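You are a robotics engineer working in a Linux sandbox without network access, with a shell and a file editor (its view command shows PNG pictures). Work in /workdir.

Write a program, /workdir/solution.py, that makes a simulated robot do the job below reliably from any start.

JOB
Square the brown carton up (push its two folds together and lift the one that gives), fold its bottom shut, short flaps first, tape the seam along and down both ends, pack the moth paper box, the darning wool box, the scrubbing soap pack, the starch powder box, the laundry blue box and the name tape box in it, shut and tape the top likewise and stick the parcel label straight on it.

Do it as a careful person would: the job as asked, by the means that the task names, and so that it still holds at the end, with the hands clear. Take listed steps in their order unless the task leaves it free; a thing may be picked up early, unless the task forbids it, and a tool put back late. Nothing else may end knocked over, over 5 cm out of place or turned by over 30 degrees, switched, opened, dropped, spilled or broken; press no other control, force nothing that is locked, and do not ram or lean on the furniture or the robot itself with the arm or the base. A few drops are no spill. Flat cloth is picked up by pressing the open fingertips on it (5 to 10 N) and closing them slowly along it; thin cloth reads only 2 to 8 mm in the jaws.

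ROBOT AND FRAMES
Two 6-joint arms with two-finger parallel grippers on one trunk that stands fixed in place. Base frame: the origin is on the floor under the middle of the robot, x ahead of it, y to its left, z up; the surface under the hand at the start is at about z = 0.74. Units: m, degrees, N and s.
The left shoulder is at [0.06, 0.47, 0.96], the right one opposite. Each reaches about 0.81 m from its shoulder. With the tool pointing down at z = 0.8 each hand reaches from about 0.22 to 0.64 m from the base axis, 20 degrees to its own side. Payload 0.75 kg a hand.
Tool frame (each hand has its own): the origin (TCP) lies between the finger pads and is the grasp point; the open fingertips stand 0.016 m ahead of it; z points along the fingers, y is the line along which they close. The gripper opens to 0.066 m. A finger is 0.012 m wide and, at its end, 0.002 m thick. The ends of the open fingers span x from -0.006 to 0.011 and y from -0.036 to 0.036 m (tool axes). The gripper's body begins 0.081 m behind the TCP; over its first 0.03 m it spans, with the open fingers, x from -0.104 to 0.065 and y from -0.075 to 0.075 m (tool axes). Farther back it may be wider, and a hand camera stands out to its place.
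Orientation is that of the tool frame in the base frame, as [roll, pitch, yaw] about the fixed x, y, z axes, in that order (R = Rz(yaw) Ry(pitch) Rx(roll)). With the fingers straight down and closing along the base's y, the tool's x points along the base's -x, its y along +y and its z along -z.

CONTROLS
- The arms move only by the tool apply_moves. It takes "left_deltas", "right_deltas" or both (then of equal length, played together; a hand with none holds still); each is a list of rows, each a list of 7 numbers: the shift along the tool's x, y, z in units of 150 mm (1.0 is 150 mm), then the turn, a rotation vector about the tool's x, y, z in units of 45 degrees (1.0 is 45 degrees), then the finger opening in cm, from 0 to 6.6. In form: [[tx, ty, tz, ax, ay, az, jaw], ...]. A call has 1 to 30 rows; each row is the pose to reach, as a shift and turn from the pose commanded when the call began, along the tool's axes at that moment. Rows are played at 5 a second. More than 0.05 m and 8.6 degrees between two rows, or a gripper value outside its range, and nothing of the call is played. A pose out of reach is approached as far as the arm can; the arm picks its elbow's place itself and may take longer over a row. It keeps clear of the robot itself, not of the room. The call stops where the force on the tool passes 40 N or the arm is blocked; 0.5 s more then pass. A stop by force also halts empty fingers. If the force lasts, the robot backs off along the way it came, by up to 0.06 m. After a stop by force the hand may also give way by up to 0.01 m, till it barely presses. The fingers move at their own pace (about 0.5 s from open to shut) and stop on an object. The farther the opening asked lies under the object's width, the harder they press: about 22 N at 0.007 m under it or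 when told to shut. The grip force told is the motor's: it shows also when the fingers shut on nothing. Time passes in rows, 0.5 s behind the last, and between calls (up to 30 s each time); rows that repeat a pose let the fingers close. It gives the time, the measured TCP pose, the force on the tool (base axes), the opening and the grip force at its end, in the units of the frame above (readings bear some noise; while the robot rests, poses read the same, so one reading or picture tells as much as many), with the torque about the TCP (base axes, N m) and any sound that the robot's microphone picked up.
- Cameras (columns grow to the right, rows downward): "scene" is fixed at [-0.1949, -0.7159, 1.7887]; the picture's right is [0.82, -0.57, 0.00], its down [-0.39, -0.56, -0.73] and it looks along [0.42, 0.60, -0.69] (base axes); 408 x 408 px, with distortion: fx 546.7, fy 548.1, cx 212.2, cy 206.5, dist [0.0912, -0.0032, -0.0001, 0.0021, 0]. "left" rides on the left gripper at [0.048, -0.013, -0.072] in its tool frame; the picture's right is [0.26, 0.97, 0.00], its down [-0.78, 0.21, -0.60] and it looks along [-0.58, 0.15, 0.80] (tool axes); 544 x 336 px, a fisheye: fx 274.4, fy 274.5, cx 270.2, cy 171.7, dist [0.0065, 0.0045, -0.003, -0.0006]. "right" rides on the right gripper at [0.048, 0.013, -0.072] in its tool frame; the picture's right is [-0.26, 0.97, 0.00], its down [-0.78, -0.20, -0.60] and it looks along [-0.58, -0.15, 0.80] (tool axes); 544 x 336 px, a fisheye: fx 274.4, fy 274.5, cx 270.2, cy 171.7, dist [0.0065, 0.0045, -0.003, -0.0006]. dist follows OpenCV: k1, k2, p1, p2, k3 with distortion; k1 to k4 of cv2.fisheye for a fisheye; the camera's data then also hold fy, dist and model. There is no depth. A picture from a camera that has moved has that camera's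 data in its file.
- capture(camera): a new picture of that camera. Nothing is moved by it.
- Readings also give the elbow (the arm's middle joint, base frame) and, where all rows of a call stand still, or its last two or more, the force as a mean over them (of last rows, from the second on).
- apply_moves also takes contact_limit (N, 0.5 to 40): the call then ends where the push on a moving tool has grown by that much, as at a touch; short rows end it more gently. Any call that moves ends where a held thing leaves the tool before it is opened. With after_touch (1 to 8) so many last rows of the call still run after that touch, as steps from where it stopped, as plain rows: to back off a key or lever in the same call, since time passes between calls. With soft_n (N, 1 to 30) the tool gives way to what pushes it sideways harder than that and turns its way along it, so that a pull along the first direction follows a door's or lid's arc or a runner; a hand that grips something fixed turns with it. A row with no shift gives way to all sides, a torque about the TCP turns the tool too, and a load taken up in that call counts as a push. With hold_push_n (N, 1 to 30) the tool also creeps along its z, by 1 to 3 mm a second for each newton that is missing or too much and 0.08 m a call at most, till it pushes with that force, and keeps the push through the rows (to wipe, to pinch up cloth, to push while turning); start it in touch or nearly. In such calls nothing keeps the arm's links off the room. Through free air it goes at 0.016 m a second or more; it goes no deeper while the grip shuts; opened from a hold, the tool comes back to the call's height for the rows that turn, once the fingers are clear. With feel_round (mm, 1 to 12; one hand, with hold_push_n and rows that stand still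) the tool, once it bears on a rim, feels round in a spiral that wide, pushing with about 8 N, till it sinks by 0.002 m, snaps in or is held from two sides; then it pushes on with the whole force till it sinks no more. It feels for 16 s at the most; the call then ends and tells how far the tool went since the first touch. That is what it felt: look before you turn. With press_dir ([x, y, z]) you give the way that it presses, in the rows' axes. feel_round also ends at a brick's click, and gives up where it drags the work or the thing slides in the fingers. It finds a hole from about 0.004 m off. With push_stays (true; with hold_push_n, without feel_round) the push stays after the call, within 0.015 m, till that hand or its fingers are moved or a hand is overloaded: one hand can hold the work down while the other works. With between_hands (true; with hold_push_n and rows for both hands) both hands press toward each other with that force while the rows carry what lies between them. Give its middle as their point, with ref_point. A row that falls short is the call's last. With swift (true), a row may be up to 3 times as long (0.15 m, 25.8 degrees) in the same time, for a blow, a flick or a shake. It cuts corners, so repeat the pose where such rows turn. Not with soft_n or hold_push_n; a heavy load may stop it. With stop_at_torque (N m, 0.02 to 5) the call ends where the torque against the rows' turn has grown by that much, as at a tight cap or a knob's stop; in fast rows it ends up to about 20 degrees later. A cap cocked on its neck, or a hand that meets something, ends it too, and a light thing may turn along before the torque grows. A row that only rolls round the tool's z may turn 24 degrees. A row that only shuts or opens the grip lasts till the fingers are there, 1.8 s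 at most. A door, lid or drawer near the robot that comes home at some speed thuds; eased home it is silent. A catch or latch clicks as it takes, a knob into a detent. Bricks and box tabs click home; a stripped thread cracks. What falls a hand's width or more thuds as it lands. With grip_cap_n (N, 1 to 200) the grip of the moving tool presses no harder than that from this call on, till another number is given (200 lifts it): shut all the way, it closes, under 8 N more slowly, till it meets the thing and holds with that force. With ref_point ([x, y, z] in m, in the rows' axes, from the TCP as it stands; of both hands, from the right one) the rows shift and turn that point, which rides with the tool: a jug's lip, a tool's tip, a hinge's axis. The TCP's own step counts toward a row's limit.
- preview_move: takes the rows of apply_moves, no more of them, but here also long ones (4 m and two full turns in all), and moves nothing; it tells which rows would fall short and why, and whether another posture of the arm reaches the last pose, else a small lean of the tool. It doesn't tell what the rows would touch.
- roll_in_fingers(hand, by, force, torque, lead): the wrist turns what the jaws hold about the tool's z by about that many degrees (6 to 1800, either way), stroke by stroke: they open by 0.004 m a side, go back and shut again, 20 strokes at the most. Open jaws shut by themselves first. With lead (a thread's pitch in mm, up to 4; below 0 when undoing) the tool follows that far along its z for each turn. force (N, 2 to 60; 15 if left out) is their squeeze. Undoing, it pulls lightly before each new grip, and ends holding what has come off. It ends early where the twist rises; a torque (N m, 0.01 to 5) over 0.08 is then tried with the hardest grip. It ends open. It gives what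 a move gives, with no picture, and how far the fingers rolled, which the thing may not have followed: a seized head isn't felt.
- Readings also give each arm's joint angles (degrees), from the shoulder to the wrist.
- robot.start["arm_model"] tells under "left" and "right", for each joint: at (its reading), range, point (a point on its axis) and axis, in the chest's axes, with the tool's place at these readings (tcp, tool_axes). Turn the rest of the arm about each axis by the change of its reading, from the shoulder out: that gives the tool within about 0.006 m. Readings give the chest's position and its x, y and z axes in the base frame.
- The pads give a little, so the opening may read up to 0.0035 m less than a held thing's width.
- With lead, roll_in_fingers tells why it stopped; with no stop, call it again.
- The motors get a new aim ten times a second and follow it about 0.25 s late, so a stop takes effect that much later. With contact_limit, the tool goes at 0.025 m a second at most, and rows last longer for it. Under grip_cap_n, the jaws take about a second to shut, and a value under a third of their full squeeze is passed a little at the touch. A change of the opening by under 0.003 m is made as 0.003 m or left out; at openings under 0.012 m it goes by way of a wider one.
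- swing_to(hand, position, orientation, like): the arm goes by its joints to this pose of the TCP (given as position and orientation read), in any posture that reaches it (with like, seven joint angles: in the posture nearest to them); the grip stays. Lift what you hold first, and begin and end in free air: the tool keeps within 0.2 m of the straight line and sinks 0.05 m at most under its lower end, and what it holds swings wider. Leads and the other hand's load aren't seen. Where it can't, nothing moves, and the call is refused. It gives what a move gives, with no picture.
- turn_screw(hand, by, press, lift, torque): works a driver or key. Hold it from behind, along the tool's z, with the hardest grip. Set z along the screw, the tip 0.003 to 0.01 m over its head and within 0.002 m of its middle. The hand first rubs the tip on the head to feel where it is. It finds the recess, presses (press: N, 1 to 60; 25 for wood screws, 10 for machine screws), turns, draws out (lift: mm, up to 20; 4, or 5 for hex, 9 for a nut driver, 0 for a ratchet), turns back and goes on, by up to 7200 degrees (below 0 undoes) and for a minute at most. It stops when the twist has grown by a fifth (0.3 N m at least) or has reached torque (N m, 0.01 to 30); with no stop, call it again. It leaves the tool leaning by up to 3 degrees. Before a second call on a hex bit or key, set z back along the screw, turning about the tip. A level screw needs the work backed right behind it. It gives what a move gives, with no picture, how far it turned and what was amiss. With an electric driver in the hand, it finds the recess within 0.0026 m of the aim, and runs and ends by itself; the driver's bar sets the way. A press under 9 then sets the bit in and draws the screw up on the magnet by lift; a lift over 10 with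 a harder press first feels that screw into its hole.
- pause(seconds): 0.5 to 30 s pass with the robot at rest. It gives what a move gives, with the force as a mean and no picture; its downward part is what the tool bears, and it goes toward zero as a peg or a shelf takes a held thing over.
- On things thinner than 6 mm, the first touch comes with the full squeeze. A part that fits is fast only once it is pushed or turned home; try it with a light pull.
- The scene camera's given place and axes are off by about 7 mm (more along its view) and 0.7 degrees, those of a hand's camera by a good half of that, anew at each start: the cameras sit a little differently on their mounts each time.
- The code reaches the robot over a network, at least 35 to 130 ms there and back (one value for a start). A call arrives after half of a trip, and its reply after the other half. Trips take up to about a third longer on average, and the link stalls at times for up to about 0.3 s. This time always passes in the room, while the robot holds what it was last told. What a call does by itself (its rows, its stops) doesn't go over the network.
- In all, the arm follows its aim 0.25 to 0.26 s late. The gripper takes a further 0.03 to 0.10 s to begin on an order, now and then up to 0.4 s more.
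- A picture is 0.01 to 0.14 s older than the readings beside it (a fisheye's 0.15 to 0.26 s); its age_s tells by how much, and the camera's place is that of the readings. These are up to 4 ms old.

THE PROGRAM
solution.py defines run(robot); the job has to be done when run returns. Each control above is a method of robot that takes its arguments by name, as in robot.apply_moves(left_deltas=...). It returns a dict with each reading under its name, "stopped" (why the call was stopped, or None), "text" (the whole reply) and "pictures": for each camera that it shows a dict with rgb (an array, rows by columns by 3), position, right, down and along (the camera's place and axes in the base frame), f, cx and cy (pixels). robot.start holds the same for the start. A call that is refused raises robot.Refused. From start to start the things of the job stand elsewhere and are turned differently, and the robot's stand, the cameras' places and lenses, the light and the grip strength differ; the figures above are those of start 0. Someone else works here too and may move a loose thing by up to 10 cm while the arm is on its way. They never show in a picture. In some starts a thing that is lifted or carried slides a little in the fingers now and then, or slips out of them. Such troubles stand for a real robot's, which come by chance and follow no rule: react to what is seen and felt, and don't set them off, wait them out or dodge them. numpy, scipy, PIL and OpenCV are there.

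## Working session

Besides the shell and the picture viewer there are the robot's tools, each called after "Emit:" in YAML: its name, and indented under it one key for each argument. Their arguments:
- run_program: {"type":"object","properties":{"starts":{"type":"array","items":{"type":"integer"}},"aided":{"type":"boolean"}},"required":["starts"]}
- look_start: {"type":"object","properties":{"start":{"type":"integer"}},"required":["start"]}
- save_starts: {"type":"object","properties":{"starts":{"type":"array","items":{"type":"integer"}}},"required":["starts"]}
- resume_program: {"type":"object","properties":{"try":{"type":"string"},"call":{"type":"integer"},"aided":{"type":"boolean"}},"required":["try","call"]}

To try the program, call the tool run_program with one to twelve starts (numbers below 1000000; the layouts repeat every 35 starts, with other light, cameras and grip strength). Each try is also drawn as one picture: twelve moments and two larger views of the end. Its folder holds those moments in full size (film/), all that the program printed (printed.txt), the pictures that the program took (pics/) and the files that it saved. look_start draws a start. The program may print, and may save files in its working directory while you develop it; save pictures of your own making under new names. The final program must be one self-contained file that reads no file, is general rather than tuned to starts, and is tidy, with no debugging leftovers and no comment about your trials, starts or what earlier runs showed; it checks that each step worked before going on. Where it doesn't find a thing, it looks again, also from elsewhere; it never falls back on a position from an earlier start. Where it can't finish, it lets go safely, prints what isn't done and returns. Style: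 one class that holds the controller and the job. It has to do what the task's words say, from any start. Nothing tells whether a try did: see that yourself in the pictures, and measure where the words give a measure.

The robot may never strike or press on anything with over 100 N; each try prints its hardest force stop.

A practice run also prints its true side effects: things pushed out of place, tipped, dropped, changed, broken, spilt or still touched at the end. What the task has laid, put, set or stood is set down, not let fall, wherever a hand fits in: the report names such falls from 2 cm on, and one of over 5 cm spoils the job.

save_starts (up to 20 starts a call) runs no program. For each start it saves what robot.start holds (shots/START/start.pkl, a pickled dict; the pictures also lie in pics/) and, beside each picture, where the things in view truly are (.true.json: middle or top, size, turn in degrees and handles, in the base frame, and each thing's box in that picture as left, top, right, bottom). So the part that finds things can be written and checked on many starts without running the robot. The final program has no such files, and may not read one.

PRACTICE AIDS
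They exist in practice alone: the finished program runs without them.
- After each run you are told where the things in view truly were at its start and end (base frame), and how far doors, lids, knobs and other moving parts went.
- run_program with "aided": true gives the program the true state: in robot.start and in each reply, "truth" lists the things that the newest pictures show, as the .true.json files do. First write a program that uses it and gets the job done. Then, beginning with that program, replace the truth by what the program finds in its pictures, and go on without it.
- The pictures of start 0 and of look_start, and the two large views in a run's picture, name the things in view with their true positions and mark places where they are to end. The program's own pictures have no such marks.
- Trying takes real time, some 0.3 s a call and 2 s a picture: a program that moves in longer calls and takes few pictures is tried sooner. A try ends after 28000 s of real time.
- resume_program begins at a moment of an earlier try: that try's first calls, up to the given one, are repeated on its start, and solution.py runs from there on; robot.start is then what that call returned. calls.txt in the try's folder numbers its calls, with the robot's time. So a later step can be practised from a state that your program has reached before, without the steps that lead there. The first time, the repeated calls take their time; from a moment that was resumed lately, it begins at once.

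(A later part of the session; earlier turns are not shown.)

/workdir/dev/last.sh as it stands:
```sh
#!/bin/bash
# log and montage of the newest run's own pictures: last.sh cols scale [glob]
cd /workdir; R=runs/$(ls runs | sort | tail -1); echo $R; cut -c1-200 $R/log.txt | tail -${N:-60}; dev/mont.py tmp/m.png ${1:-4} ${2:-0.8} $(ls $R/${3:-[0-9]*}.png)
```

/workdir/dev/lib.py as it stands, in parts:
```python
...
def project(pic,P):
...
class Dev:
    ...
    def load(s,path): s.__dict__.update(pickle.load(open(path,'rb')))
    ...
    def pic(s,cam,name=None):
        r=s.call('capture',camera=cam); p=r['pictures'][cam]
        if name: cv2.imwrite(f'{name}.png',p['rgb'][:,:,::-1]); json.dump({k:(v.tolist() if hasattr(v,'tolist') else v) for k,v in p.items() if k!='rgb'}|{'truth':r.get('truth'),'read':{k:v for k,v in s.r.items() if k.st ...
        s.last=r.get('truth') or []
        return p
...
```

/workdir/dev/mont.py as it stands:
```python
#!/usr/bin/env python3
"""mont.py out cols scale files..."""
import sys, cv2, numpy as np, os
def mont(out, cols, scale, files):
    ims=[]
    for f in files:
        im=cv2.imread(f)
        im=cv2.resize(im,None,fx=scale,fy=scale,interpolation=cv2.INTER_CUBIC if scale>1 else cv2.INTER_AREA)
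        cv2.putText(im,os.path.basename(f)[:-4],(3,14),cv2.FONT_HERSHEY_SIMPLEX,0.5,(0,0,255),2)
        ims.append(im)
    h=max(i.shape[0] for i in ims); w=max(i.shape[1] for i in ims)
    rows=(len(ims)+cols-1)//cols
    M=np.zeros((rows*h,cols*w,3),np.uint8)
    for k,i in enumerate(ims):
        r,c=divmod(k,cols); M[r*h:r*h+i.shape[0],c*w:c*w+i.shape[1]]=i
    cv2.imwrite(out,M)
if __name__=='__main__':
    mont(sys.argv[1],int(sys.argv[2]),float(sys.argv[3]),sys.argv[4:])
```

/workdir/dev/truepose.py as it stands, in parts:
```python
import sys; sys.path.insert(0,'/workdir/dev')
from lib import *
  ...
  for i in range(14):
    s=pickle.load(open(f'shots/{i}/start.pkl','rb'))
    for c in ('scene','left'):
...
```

```bash
cd /workdir; dev/last.sh 4 0.7
```

```text
runs/013_start36
22  L p[0.453 0.213 0.754] e[15 24 0] F[0 11 5] w0.0  
22  R p[0.447 -0.195 0.861] e[24 -44 -6] F[-1 -18 2] w0.0  
   T k0 C[0.461 0.092 0.774] yaw-89.0 tilt15 babo=0 bawa=178 frbo=-0 in[0.416 0.114 0.858] y-89 lebo=0 leto=0 lewa=2
24  L p[0.453 0.213 0.754] e[17 33 -1] F[-1 13 7] w0.0  
24  R p[0.450 -0.194 0.862] e[29 -50 -3] F[-2 -22 5] w0.0  
   T k1 C[0.462 0.093 0.775] yaw-89.0 tilt15 babo=0 bawa=178 frbo=-0 in[0.416 0.115 0.858] y-89 lebo=0 leto=0 lewa=2
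26  L p[0.453 0.214 0.754] e[19 41 -2] F[-4 17 6] w0.0  
26  R p[0.453 -0.193 0.863] e[34 -56 -0] F[-4 -24 6] w0.0  
   T k2 C[0.463 0.094 0.775] yaw-89.0 tilt16 babo=0 bawa=178 frbo=0 in[0.417 0.116 0.858] y-89 lebo=0 leto=0 lewa=2
   >> ['stops so far: 1', 'stopped in row 3 (right hand): the arm was blocked (hand on something outside); the commanded pose is now the measured one']
28  L p[0.454 0.214 0.754] e[0 0 0] F[1 1 -0] w0.0 stopped in row 3 (right hand): the arm was blocked (hand on something outside); the commanded pose is now the measured one 
28  R p[0.456 -0.193 0.862] e[0 0 0] F[2 0 -0] w0.0 stopped in row 3 (right hand): the arm was blocked (hand on something outside); the commanded pose is now the measured one 
   T k3 C[0.465 0.094 0.774] yaw-88.0 tilt15 babo=0 bawa=178 frbo=0 in[0.421 0.116 0.859] y-88 lebo=0 leto=0 lewa=2
   >> ['stops so far: 1']
30  L p[0.455 0.214 0.754] e[3 8 -1] F[-0 3 1] w0.0  
30  R p[0.457 -0.193 0.862] e[3 -7 2] F[-1 -3 0] w0.0  
   T k4 C[0.465 0.094 0.774] yaw-88.0 tilt15 babo=0 bawa=178 frbo=0 in[0.421 0.116 0.859] y-88 lebo=0 leto=0 lewa=2
   >> ['stops so far: 1']
32  L p[0.455 0.214 0.754] e[5 16 -2] F[-1 5 1] w0.0  
32  R p[0.458 -0.193 0.860] e[6 -15 2] F[-2 -6 1] w0.0  
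   T k5 C[0.466 0.094 0.774] yaw-88.0 tilt15 babo=0 bawa=178 frbo=0 in[0.422 0.115 0.858] y-88 lebo=0 leto=0 lewa=2
   T e C[0.466 0.094 0.774] yaw-88.0 tilt15 bawa=178 in[0.422 0.115 0.858] y-88 lebo=0 leto=0 lewa=2 ribo=-0 rito=-0 riwa=2
CHECKPOINT e call 35
   >> ['stops so far: 1']
36  R p[0.450 -0.300 0.855] e[-2 -2 -3] F[4 1 -2] w0.0  
   T f C[0.458 0.077 0.742] yaw-89.0 tilt0 frbo=-0 frto=-0 in[0.414 0.076 0.829] y-89 lebo=0 leto=0 lewa=2
   T f C[0.458 0.076 0.742] yaw-89.0 tilt0 frbo=-0 frto=-0 in[0.413 0.075 0.828] y-89 lebo=0 leto=0 lewa=2
```

View /workdir/tmp/m.png

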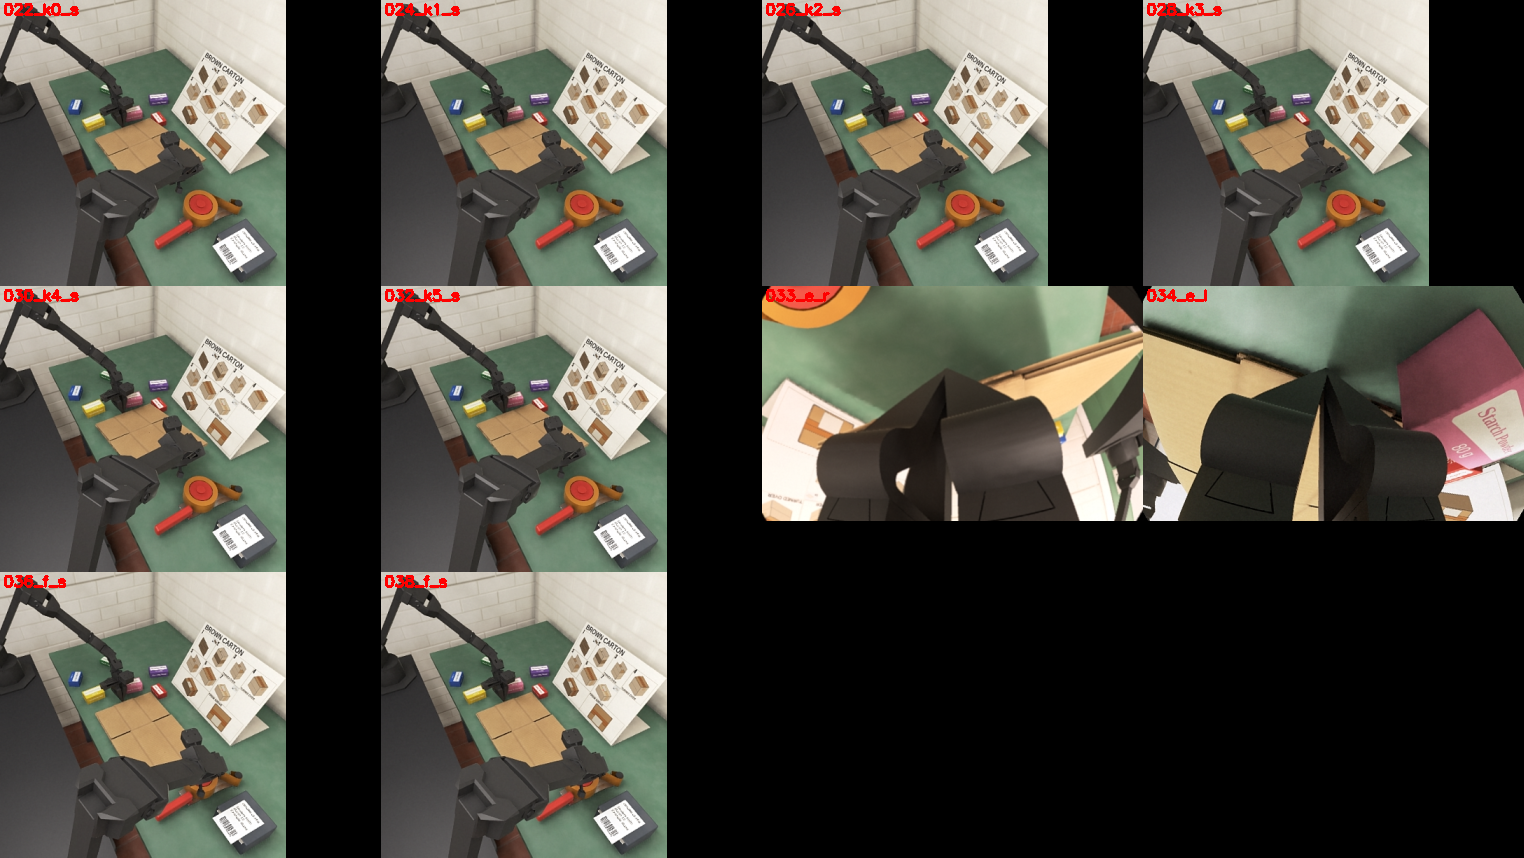

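```bash
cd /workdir
cat > tmp/a.py <<'E'
import sys; sys.path.insert(0,'/workdir/dev')
from lib import *
def top(pic,z=0.75,S=260):
    xs=np.arange(0.9,0.1,-1/S); ys=np.arange(0.7,-0.7,-1/S); Y,X=np.meshgrid(ys,xs)
    uv=project(pic,np.stack([X,Y,X*0+z],-1).reshape(-1,3)).reshape(X.shape+(2,)).astype(np.float32)
    return cv2.remap(pic['rgb'][:,:,::-1].copy(),uv[...,0],uv[...,1],cv2.INTER_LINEAR)
ims=[]
for i in range(35):
    s=pickle.load(open(f'shots/{i}/start.pkl','rb')); im=top(s['pictures']['scene'],0.76)
    cv2.putText(im,str(i),(5,20),0,.7,(0,0,255),2); cv2.drawMarker(im,(int(.7*260),int(.5*260)),(255,0,0),0,8); ims.append(im)
cv2.imwrite('tmp/m.png',np.vstack([np.hstack(ims[r*5:r*5+5]) for r in range(7)]))
E
python3 tmp/a.py
```

```text
(no output)
```

View /workdir/tmp/m.png

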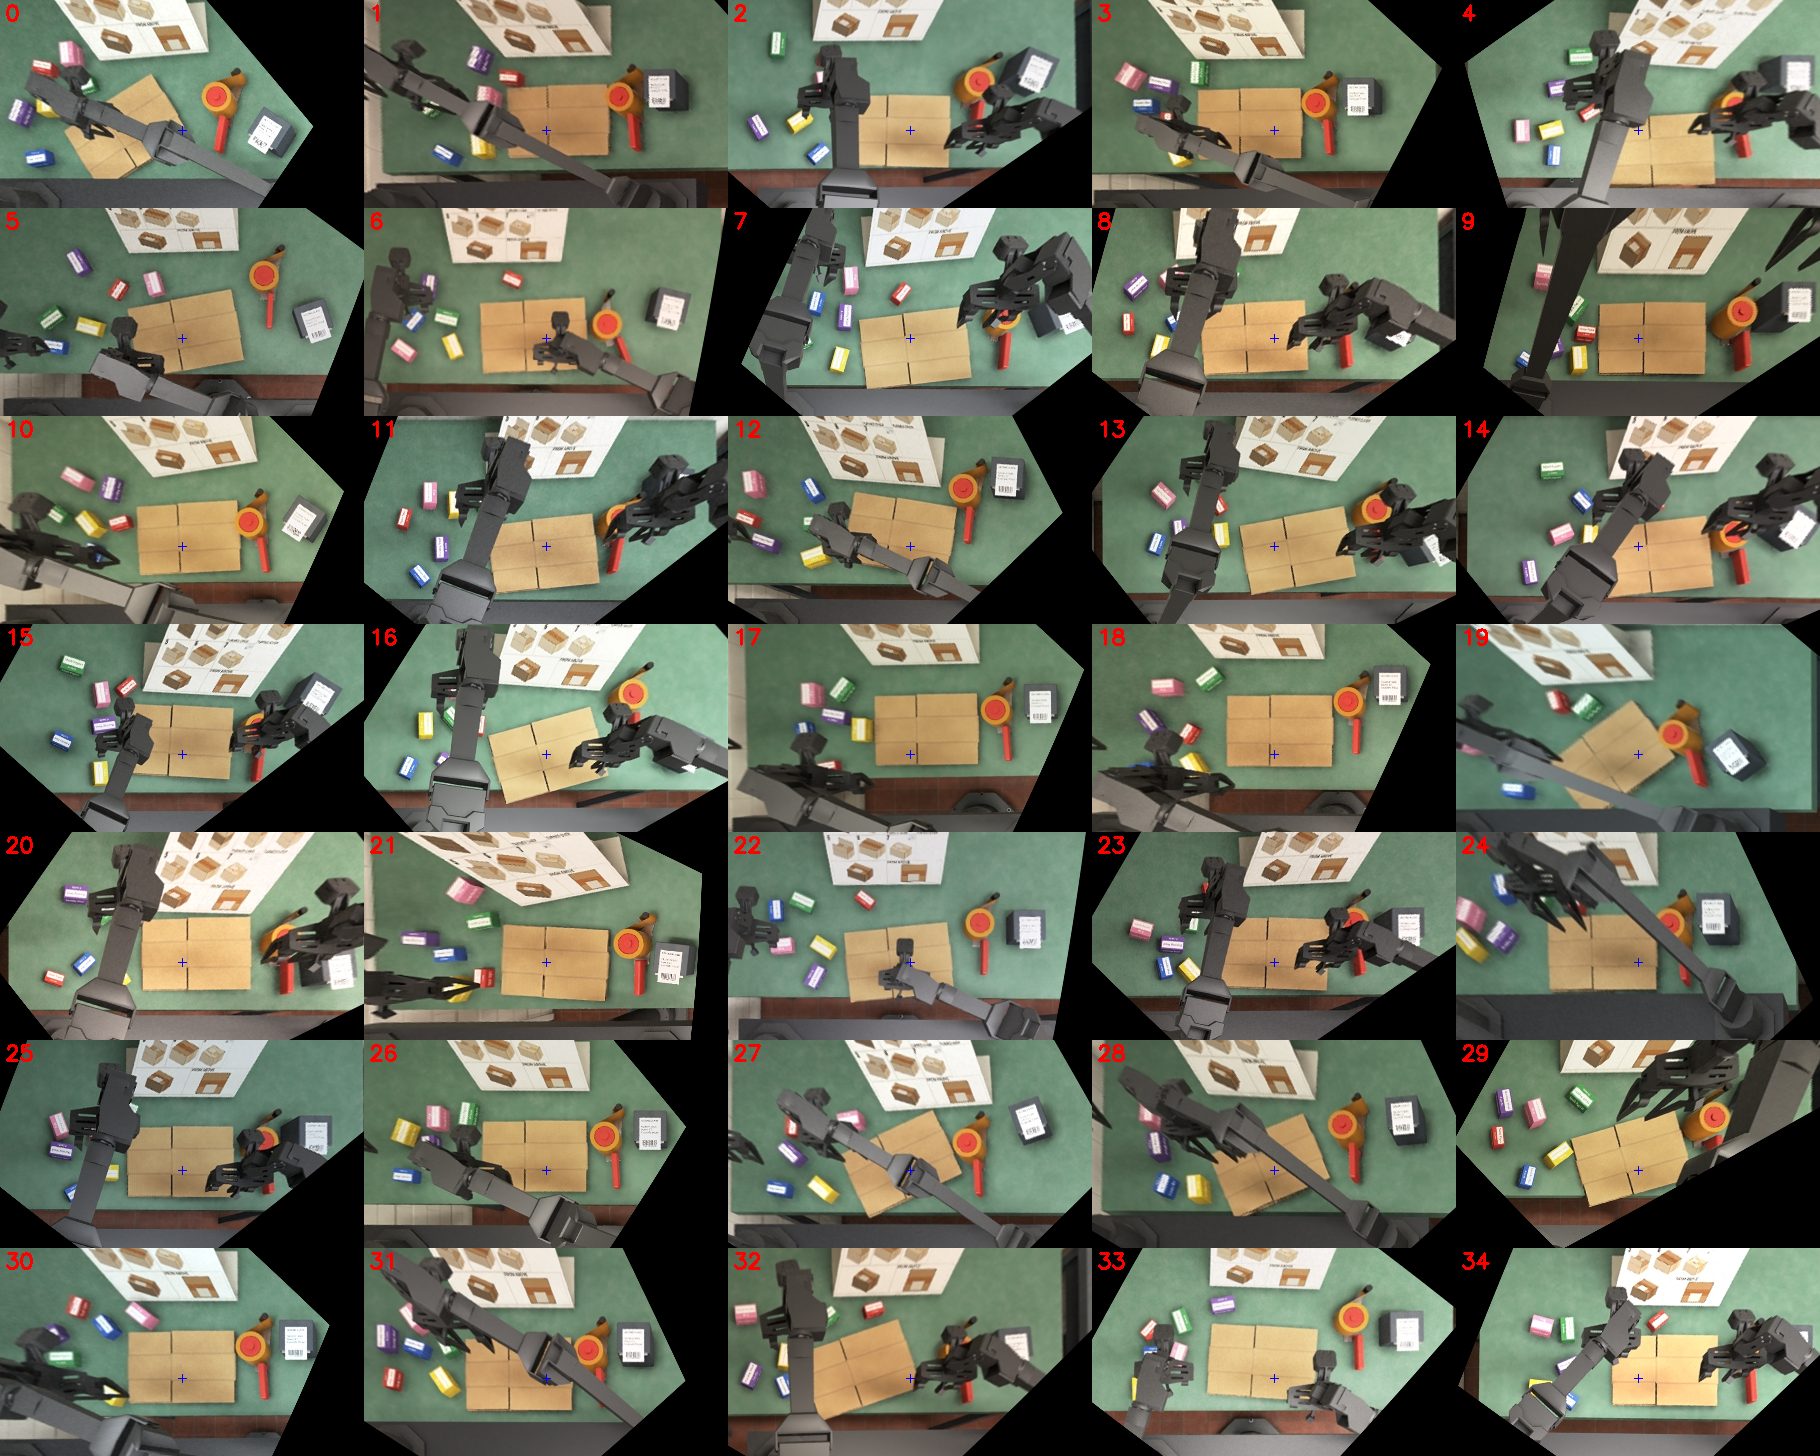

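```bash
cd /workdir; ls; ls runs; cat dev/lib.py; cat dev/mk.sh dev/last.sh
```

```text
dev
pics
runs
shots
solution.py
start0
tmp
003_start6
004_start9
005_start36
006_start36
006_start6
007_start36
008_start36
009_start36
010_start36
011_start36
012_start36
013_start36
import numpy as np, cv2, pickle, os, sys, json
from scipy.spatial.transform import Rotation as Rot
A=np.array
import builtins
def print(*a,**k):
    if os.path.exists('.link'):
        with open('log.txt','a') as f: builtins.print(*a,file=f)
    else: builtins.print(*a,**k)
def unit(v): v=A(v,float); return v/np.linalg.norm(v)
def frame(z, y):
    z=unit(z); y=A(y,float); y=unit(y-z*(y@z))
    return np.column_stack([np.cross(y,z),y,z])
def framex(z,x):
    z=unit(z); x=A(x,float); x=unit(x-z*(x@z))
    return np.column_stack([x,np.cross(z,x),z])
def rot(axis,deg): return Rot.from_rotvec(unit(axis)*np.radians(deg)).as_matrix()
def Rx(d): return rot([1,0,0],d)
def Ry(d): return rot([0,1,0],d)
def Rz(d): return rot([0,0,1],d)
def rpy(R):
    import warnings
    with warnings.catch_warnings():
        warnings.simplefilter('ignore')
        return [float(v) for v in Rot.from_matrix(R).as_euler('xyz',degrees=True)]
def from_rpy(o): return Rot.from_euler('xyz',o,degrees=True).as_matrix()
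def rv(R): return np.degrees(Rot.from_matrix(R).as_rotvec())
SG={'left':-1,'right':1}
L1,L2,L3,OFF=0.3059,0.3,0.2,11.31
LO=A([-175,-104,2,-175,-105,-175]); HI=A([175,70,178,175,126,175])
def shoulder(h): return A([0.06,-0.47*SG[h],0.96])
def fk(h,q,full=False):
    s=SG[h]; R1=Rz(s*q[0]); e=shoulder(h)+R1@Ry(q[1]+OFF)@A([0,0,L1])
    R3=R1@Ry(q[1]+q[2]); w=e+R3@A([0,0,L2]); R=R3@Rz(s*q[3])@Ry(q[4])@Rz(s*q[5])
    p=w+R[:,2]*L3
    return (p,R,e,w) if full else (p,R)
def ik(h,p,R):
    s=SG[h]; w=A(p)-R[:,2]*L3-shoulder(h); d=np.linalg.norm(w)
    if d>L1+L2-1e-4 or d<0.05: return []
    q1=np.degrees(np.arctan2(w[1],w[0])); a=np.degrees(np.arctan2(np.hypot(w[0],w[1]),w[2]))
    b=np.degrees(np.arccos((L1*L1+d*d-L2*L2)/(2*L1*d))); c=np.degrees(np.arccos((L2*L2+d*d-L1*L1)/(2*L2*d)))
    q2=a-b-OFF; q3=a+c-q2
    M=(Rz(q1)@Ry(q2+q3)).T@R
    q5=np.degrees(np.arccos(np.clip(M[2,2],-1,1))); q4=np.degrees(np.arctan2(M[1,2],M[0,2])); q6=np.degrees(np.arctan2(M[2,1],-M[2,0]))
    wr=lambda x:(x+180)%360-180
    return [A([s*q1,q2,q3,s*q4,q5,s*q6]),A([s*q1,q2,q3,s*wr(q4+180),-q5,s*wr(q6+180)])]
def margin(q): return float(min((q-LO).min(),(HI-q).min()))
def sag(h,q):
    p,R,e,w=fk(h,q,True); s=SG[h]; R1=Rz(s*q[0]); R3=R1@Ry(q[1]+q[2]); R4=R3@Rz(s*q[3]); g=A([0,0,-1.])
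    t=lambda ax,v:ax@np.cross(v,g)
    y=R1[:,1]; z=R[:,2]; sh=shoulder(h)
    return A([0,0.86*t(y,e-sh)+2.06*t(y,w-sh)+0.25*t(y,z),1.74*t(y,w-e),0.41*t(s*R3[:,2],z),0.37*t(R4[:,1],z),0])
def lead(h,p,R,sign=1):
    sol=ik(h,p,R)
    if not sol: return A(p,float),R
    return fk(h,sol[0]-sign*sag(h,sol[0]))
def project(pic,P):
    P=np.atleast_2d(P)-pic['position']; C=np.column_stack([P@pic['right'],P@pic['down'],P@pic['along']])
    k=pic['dist']
    if pic['model']=='fisheye':
        r=np.hypot(C[:,0],C[:,1])+1e-12; t=np.arctan2(r,C[:,2]); td=t*(1+k[0]*t**2+k[1]*t**4+k[2]*t**6+k[3]*t**8)
        x,y=C[:,0]/r*td,C[:,1]/r*td
    else:
        a,b=C[:,0]/C[:,2],C[:,1]/C[:,2]; r2=a*a+b*b; g=1+k[0]*r2+k[1]*r2**2+k[4]*r2**3
        x=a*g+2*k[2]*a*b+k[3]*(r2+2*a*a); y=b*g+k[2]*(r2+2*b*b)+2*k[3]*a*b
    return np.column_stack([pic['f']*x+pic['cx'],pic['fy']*y+pic['cy']])
def rays(pic,uv):
    uv=np.atleast_2d(uv).astype(float); x=(uv[:,0]-pic['cx'])/pic['f']; y=(uv[:,1]-pic['cy'])/pic['fy']; k=pic['dist']
    if pic['model']=='fisheye':
        td=np.hypot(x,y)+1e-12; t=td.copy()
        for _ in range(8): t=td/(1+k[0]*t**2+k[1]*t**4+k[2]*t**6+k[3]*t**8)
        C=np.column_stack([x/td*np.sin(t),y/td*np.sin(t),np.cos(t)])
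    else:
        a,b=x.copy(),y.copy()
        for _ in range(10):
            r2=a*a+b*b; g=1+k[0]*r2+k[1]*r2**2+k[4]*r2**3
            a,b=(x-2*k[2]*a*b-k[3]*(r2+2*a*a))/g,(y-k[2]*(r2+2*b*b)-2*k[3]*a*b)/g
        C=np.column_stack([a,b,np.ones_like(a)]); C/=np.linalg.norm(C,axis=1)[:,None]
    return C@np.vstack([pic['right'],pic['down'],pic['along']])
def onplane(pic,uv,z):
    d=rays(pic,uv); return pic['position']+d*((z-pic['position'][2])/d[:,2])[:,None]
def loadpic(path):
    p=json.load(open(path[:-4]+'.json'))
    for k in ['position','right','down','along','dist']: p[k]=A(p[k])
    p['rgb']=cv2.imread(path)[:,:,::-1].copy(); return p
def f3(v,n=3): return '['+' '.join(f'{x:.{n}f}' for x in v)+']'
HANDS=('left','right')
class Dev:
    def __init__(s,robot):
        s.robot=robot; s.r=robot.start; s.n=0; s.log=[]; s.T={}
        s.des={h:s.pose(h) for h in HANDS}; s.cmd={h:lead(h,*s.pose(h)) for h in HANDS}; s.jaw={h:6.6 for h in HANDS}
        s.note(robot.start)
    def note(s,r):
        for t in r.get('truth') or []: s.T[t['name']]=t
    def call(s,name,**kw):
        r=getattr(s.robot,name)(**kw); s.n+=1; s.note(r)
        if 'left_position' in r: s.r=r
        return r
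    def save(s,name):
        pickle.dump({k:v for k,v in s.__dict__.items() if k not in('robot','r','log')},open(name+'.state','wb')); print('CHECKPOINT',name,'call',s.n)
    def load(s,path): s.__dict__.update(pickle.load(open(path,'rb')))
    def pose(s,h): return A(s.r[h+'_position']),from_rpy(s.r[h+'_orientation'])
    def q(s,h): return np.delete(A(s.r[h+'_joint angles']),2)
    def show(s,h,tag=''):
        p,R=s.pose(h); c,C=s.des[h]
        print(f"{s.n} {tag} {h[0].upper()} p{f3(p)} e{f3((p-c)*1000,0)} F{f3(s.r[h+'_wrist_force'],0)} w{s.r[h+'_width']*1000:.1f}",s.r['stopped'] or '', s.r.get('sound',''))
    def swing(s,h,p,R,flip=0):
        des=(A(p,float),R); p,R=lead(h,p,R); sol=ik(h,p,R); kw={}
        if sol: kw['like']=[float(v) for v in np.insert(sol[flip],2,0)]
        try: s.call('swing_to',hand=h,position=[float(v) for v in p],orientation=rpy(R),**kw)
        except s.robot.Refused as e: print('REFUSED swing',h,f3(p),e,sol and f3(sol[flip],0)); return False
        s.cmd[h]=(A(p,float),R); s.des[h]=des; return True
    def move(s,left=None,right=None,step=0.03,turn=7,tag='',quiet=False,**kw):
        """each: list of (p,R[,jaw]) waypoints; both lists of equal length"""
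        W={h:w for h,w in (('left',left),('right',right)) if w is not None}
        for h in W:
            if isinstance(W[h],tuple): W[h]=[W[h]]
        n=len(next(iter(W.values()))); path={h:[] for h in W}; cur={h:(*s.des[h],s.jaw[h]) for h in W}
        for i in range(n):
            nxt={}
            for h in W:
                w=W[h][i]; nxt[h]=(cur[h][0] if w[0] is None else A(w[0],float),cur[h][1] if w[1] is None else w[1],w[2] if len(w)>2 else cur[h][2])
            k=max(1,*[int(np.ceil(max(np.linalg.norm(nxt[h][0]-cur[h][0])/step,np.linalg.norm(rv(cur[h][1].T@nxt[h][1]))/turn)-1e-6)) for h in W])
            for h in W:
                v=Rot.from_matrix(cur[h][1].T@nxt[h][1]).as_rotvec()
                for j in range(1,k+1):
                    path[h].append((cur[h][0]+(nxt[h][0]-cur[h][0])*j/k,cur[h][1]@Rot.from_rotvec(v*j/k).as_matrix(),nxt[h][2]))
            cur=nxt
        N=len(next(iter(path.values())))
        for h in W:
            bad=[i for i,(p,R,j) in enumerate(path[h]) if max([margin(q) for q in ik(h,p,R)]+[-99])<0]
            if bad: print('IK WARN',h,tag,bad,[f3(q,0) for q in ik(h,*path[h][bad[0]][:2])])
        for a in range(0,N,30):
            args={}
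            for h in W:
                c,C=s.cmd[h]
                args[h+'_deltas']=[[*map(float,C.T@(p-c)/0.15),*map(float,rv(C.T@R)/45),float(j)] for p,R,j in [(*lead(h,p,R),j) for p,R,j in path[h][a:a+30]]]
            r=s.call('apply_moves',**args,**kw)
            for h in W:
                p,R,j=path[h][min(a+29,N-1)]; s.des[h]=(p,R); s.cmd[h]=lead(h,p,R); s.jaw[h]=j
            extra=[l for l in r['text'].split('\n') if not l.startswith(('time','left_','right_','chest','left joints allow','right joints allow'))]
            if extra: print('   >>',extra)
            if r['stopped']:
                for h in W: s.des[h]=s.pose(h); s.cmd[h]=lead(h,*s.pose(h))
                break
        if not quiet:
            for h in W: s.show(h,tag)
        return r['stopped']
    def rel(s,h,d,**kw): return s.move(**{h:(s.des[h][0]+A(d),None)},**kw)
    def grip(s,h,j,n=4,**kw): return s.move(**{h:[(None,None,j)]*n},**kw)
    def pic(s,cam,name=None):
        r=s.call('capture',camera=cam); p=r['pictures'][cam]
        if name: cv2.imwrite(f'{name}.png',p['rgb'][:,:,::-1]); json.dump({k:(v.tolist() if hasattr(v,'tolist') else v) for k,v in p.items() if k!='rgb'}|{'truth':r.get('truth'),'read':{k:v for k,v in s.r.items() if k.startswith(('left_','right_'))}},open(name+'.json','w'))
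        s.last=r.get('truth') or []
        return p
    def carton(s,tag=''):
        o=[]
        for t in s.last:
            n=t['name']
            if n=='brown carton': o.append(f"C{f3(t['centre'])} yaw{t['yaw']} tilt{t['tilt']}")
            elif n.startswith('brown carton') and 'now' in t: o.append(''.join(w[:2] for w in n.split()[2:4])+f"={t['now']:.0f}")
            elif n=='brown carton inside': o.append('in'+f3(t['top'])+f" y{t['yaw']:.0f}")
            elif n=='red tape gun' and t['centre'][2]>0.772: o.append(f"G{f3(t['centre'])} yaw{t['yaw']} tilt{t['tilt']} h{t.get('handles')}")
        print('   T',tag,' '.join(sorted(o)))
    def snap(s,name,cams=('scene',)):
        for c in cams: s.pic(c,f'{s.n:03d}_{name}_{c[0]}'); 
        s.carton(name)
DOWN=frame([0,0,-1],[0,1,0])
def gunK(b=41):
    b=np.radians(b); u=A([-np.cos(b),0,np.sin(b)]); v=A([0,1.,0]); return np.column_stack([u,v,np.cross(u,v)])
def gunpose(roller,travel,alpha,b=41,L=0.192):
    """tool pose for a roller centre; alpha = angle of the handle from the travel direction (90 upright)"""
    t=unit(travel); up=A([0,0,1.]); a=np.radians(alpha)
    u=-(np.cos(a)*t+np.sin(a)*up); v=-np.sin(a)*t+np.cos(a)*up
    G=np.column_stack([u,v,np.cross(u,v)]); return A(roller)-u*L,G@gunK(b).T
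#!/bin/bash
cat /workdir/dev/lib.py - > /workdir/solution.py
#!/bin/bash
# log and montage of the newest run's own pictures: last.sh cols scale [glob]
cd /workdir; R=runs/$(ls runs | sort | tail -1); echo $R; cut -c1-200 $R/log.txt | tail -${N:-60}; dev/mont.py tmp/m.png ${1:-4} ${2:-0.8} $(ls $R/${3:-[0-9]*}.png)
```

```bash
cd /workdir; cat solution.py | tail -60; ls start0 start0/pics shots/5 shots/5/pics; cat shots/5/pics/000_scene.true.json | head -100
```

```text
            cur=nxt
        N=len(next(iter(path.values())))
        for h in W:
            bad=[i for i,(p,R,j) in enumerate(path[h]) if max([margin(q) for q in ik(h,p,R)]+[-99])<0]
            if bad: print('IK WARN',h,tag,bad,[f3(q,0) for q in ik(h,*path[h][bad[0]][:2])])
        for a in range(0,N,30):
            args={}
            for h in W:
                c,C=s.cmd[h]
                args[h+'_deltas']=[[*map(float,C.T@(p-c)/0.15),*map(float,rv(C.T@R)/45),float(j)] for p,R,j in [(*lead(h,p,R),j) for p,R,j in path[h][a:a+30]]]
            r=s.call('apply_moves',**args,**kw)
            for h in W:
                p,R,j=path[h][min(a+29,N-1)]; s.des[h]=(p,R); s.cmd[h]=lead(h,p,R); s.jaw[h]=j
            extra=[l for l in r['text'].split('\n') if not l.startswith(('time','left_','right_','chest','left joints allow','right joints allow'))]
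            if extra: print('   >>',extra)
            if r['stopped']:
                for h in W: s.des[h]=s.pose(h); s.cmd[h]=lead(h,*s.pose(h))
                break
        if not quiet:
            for h in W: s.show(h,tag)
        return r['stopped']
    def rel(s,h,d,**kw): return s.move(**{h:(s.des[h][0]+A(d),None)},**kw)
    def grip(s,h,j,n=4,**kw): return s.move(**{h:[(None,None,j)]*n},**kw)
    def pic(s,cam,name=None):
        r=s.call('capture',camera=cam); p=r['pictures'][cam]
        if name: cv2.imwrite(f'{name}.png',p['rgb'][:,:,::-1]); json.dump({k:(v.tolist() if hasattr(v,'tolist') else v) for k,v in p.items() if k!='rgb'}|{'truth':r.get('truth'),'read':{k:v for k,v in s.r.items() if k.startswith(('left_','right_'))}},open(name+'.json','w'))
        s.last=r.get('truth') or []
        return p
    def carton(s,tag=''):
        o=[]
        for t in s.last:
            n=t['name']
            if n=='brown carton': o.append(f"C{f3(t['centre'])} yaw{t['yaw']} tilt{t['tilt']}")
            elif n.startswith('brown carton') and 'now' in t: o.append(''.join(w[:2] for w in n.split()[2:4])+f"={t['now']:.0f}")
            elif n=='brown carton inside': o.append('in'+f3(t['top'])+f" y{t['yaw']:.0f}")
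            elif n=='red tape gun' and t['centre'][2]>0.772: o.append(f"G{f3(t['centre'])} yaw{t['yaw']} tilt{t['tilt']} h{t.get('handles')}")
        print('   T',tag,' '.join(sorted(o)))
    def snap(s,name,cams=('scene',)):
        for c in cams: s.pic(c,f'{s.n:03d}_{name}_{c[0]}'); 
        s.carton(name)
DOWN=frame([0,0,-1],[0,1,0])
def gunK(b=41):
    b=np.radians(b); u=A([-np.cos(b),0,np.sin(b)]); v=A([0,1.,0]); return np.column_stack([u,v,np.cross(u,v)])
def gunpose(roller,travel,alpha,b=41,L=0.192):
    """tool pose for a roller centre; alpha = angle of the handle from the travel direction (90 upright)"""
    t=unit(travel); up=A([0,0,1.]); a=np.radians(alpha)
    u=-(np.cos(a)*t+np.sin(a)*up); v=-np.sin(a)*t+np.cos(a)*up
    G=np.column_stack([u,v,np.cross(u,v)]); return A(roller)-u*L,G@gunK(b).T
def run(robot):
    d=Dev(robot); d.load('/workdir/runs/012_start36/e.state'); d.r=robot.start
    for k in range(6):
        pl=d.des['left'][0]+[-0.002,-0.008,0.001]; pr=d.des['right'][0]+[-0.002,0.007,-0.002]
        d.move(left=(pl,None),right=(pr,None),step=0.003)
        d.snap('k%d'%k,['scene'])
        a=[t['now'] for t in d.last if t['name'].endswith('wall')]
        if a and 6<a[0]<174: break
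    d.snap('e',['right','left'])
    d.save('e')
    d.rel('right',[0,-0.12,0.0]); d.snap('f',['scene'])
    d.call('pause',seconds=10); d.snap('f',['scene'])
shots/5:
pics
start.pkl

shots/5/pics:
000_left.json
000_left.png
000_left.true.json
000_right.json
000_right.png
000_right.true.json
000_scene.json
000_scene.png
000_scene.true.json

start0:
pics

start0/pics:
000_left.json
000_left.png
000_right.json
000_right.png
000_scene.json
000_scene.png
{"time_s": 0.0, "things": [{"name": "brown carton", "centre": [0.403, 0.074, 0.742], "size": [0.24, 0.101, 0.004], "yaw": -79.0, "tilt": 0, "foot_top_z": [0.74, 0.743]}, {"name": "moth paper box", "centre": [0.477, 0.498, 0.752], "size": [0.09, 0.054, 0.024], "yaw": 127.0, "tilt": 0, "foot_top_z": [0.74, 0.764], "box": [167, 94, 193, 116]}, {"name": "brown carton inside", "top": [0.359, 0.066, 0.828], "size": [0.228, 0.158], "yaw": -79.0}, {"name": "darning wool box", "centre": [0.687, 0.393, 0.755], "size": [0.088, 0.05, 0.03], "yaw": 31.0, "tilt": 0, "foot_top_z": [0.74, 0.77], "box": [225, 95, 249, 121]}, {"name": "scrubbing soap pack", "centre": [0.443, 0.347, 0.757], "size": [0.085, 0.052, 0.034], "yaw": 75.0, "tilt": 0, "foot_top_z": [0.74, 0.774], "box": [177, 124, 192, 149]}, {"name": "starch powder box", "centre": [0.604, 0.106, 0.759], "size": [0.08, 0.05, 0.038], "yaw": -163.0, "tilt": 0, "foot_top_z": [0.74, 0.778], "box": [234, 161, 260, 187]}, {"name": "laundry blue box", "centre": [0.366, 0.48, 0.755], "size": [0.075, 0.048, 0.03], "yaw": -98.0, "tilt": 0, "foot_top_z": [0.74, 0.77], "box": [148, 105, 163, 127]}, {"name": "name tape box", "centre": [0.585, 0.244, 0.753], "size": [0.07, 0.042, 0.026], "yaw": 147.0, "tilt": 0, "foot_top_z": [0.74, 0.766], "box": [218, 139, 237, 155]}, {"name": "parcel label", "centre":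 [0.446, -0.499, 0.815], "size": [0.076, 0.114, 0.0], "yaw": -71.0, "tilt": 0, "foot_top_z": [0.814, 0.816], "box": [262, 337, 310, 392]}, {"name": "brown carton front bottom flap", "centre": [0.311, 0.057, 0.742], "handles": [[0.269, 0.089, 0.742]], "moves": "turns", "axis": [-0.18, 0.98, 0.0], "pivot": [0.353, 0.065, 0.742], "now": 0.0, "shut_open": [90.0, 0.0], "box": [164, 215, 194, 248]}, {"name": "brown carton left bottom flap", "centre": [0.308, 0.092, 0.749], "handles": [[0.279, 0.059, 0.75]], "moves": "turns", "axis": [0.18, -0.98, 0.03], "pivot": [0.351, 0.1, 0.749], "now": 0.0, "shut_open": [90.0, 0.0], "box": [163, 185, 195, 230]}, {"name": "brown carton back bottom flap", "centre": [0.342, -0.11, 0.752], "handles": [[0.315, -0.155, 0.752]], "moves": "turns", "axis": [0.18, -0.98, 0.0], "pivot": [0.384, -0.102, 0.752], "now": 0.0, "shut_open": [90.0, 0.0], "box": [174, 219, 232, 290]}, {"name": "brown carton left wall", "centre": [0.396, 0.109, 0.749], "moves": "turns", "axis": [-0.98, -0.18, 0.0], "pivot": [0.412, 0.025, 0.75], "now": 2.0, "shut_open": [90.0, 0.0], "box": [177, 174, 218, 218]}, {"name": "brown carton back wall", "centre": [0.434, -0.093, 0.752], "moves": "turns", "axis": [-0.98, -0.18, 0.0], "pivot": [0.456, -0.211, 0.75], "now": 178.0, "shut_open": [90.0, 0.0], "box": [194, 205, 258, 277]}, {"name": "brown carton left top flap", "centre": [0.485, 0.125, 0.749], "handles": [[0.519, 0.132, 0.749]], "moves": "turns", "axis": [-0.18, 0.98, -0.03], "pivot": [0.442, 0.117, 0.749], "now": 0.0, "shut_open": [90.0, 0.0], "box": [197, 160, 237, 204]}, {"name": "brown carton front top flap", "centre": [0.495, 0.092, 0.742], "handles": [[0.529, 0.098, 0.742]], "moves": "turns", "axis": [0.18, -0.98, 0.0], "pivot": [0.453, 0.084, 0.742], "now": 0.0, "shut_open":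 [90.0, 0.0], "box": [214, 160, 238, 205]}]}
```

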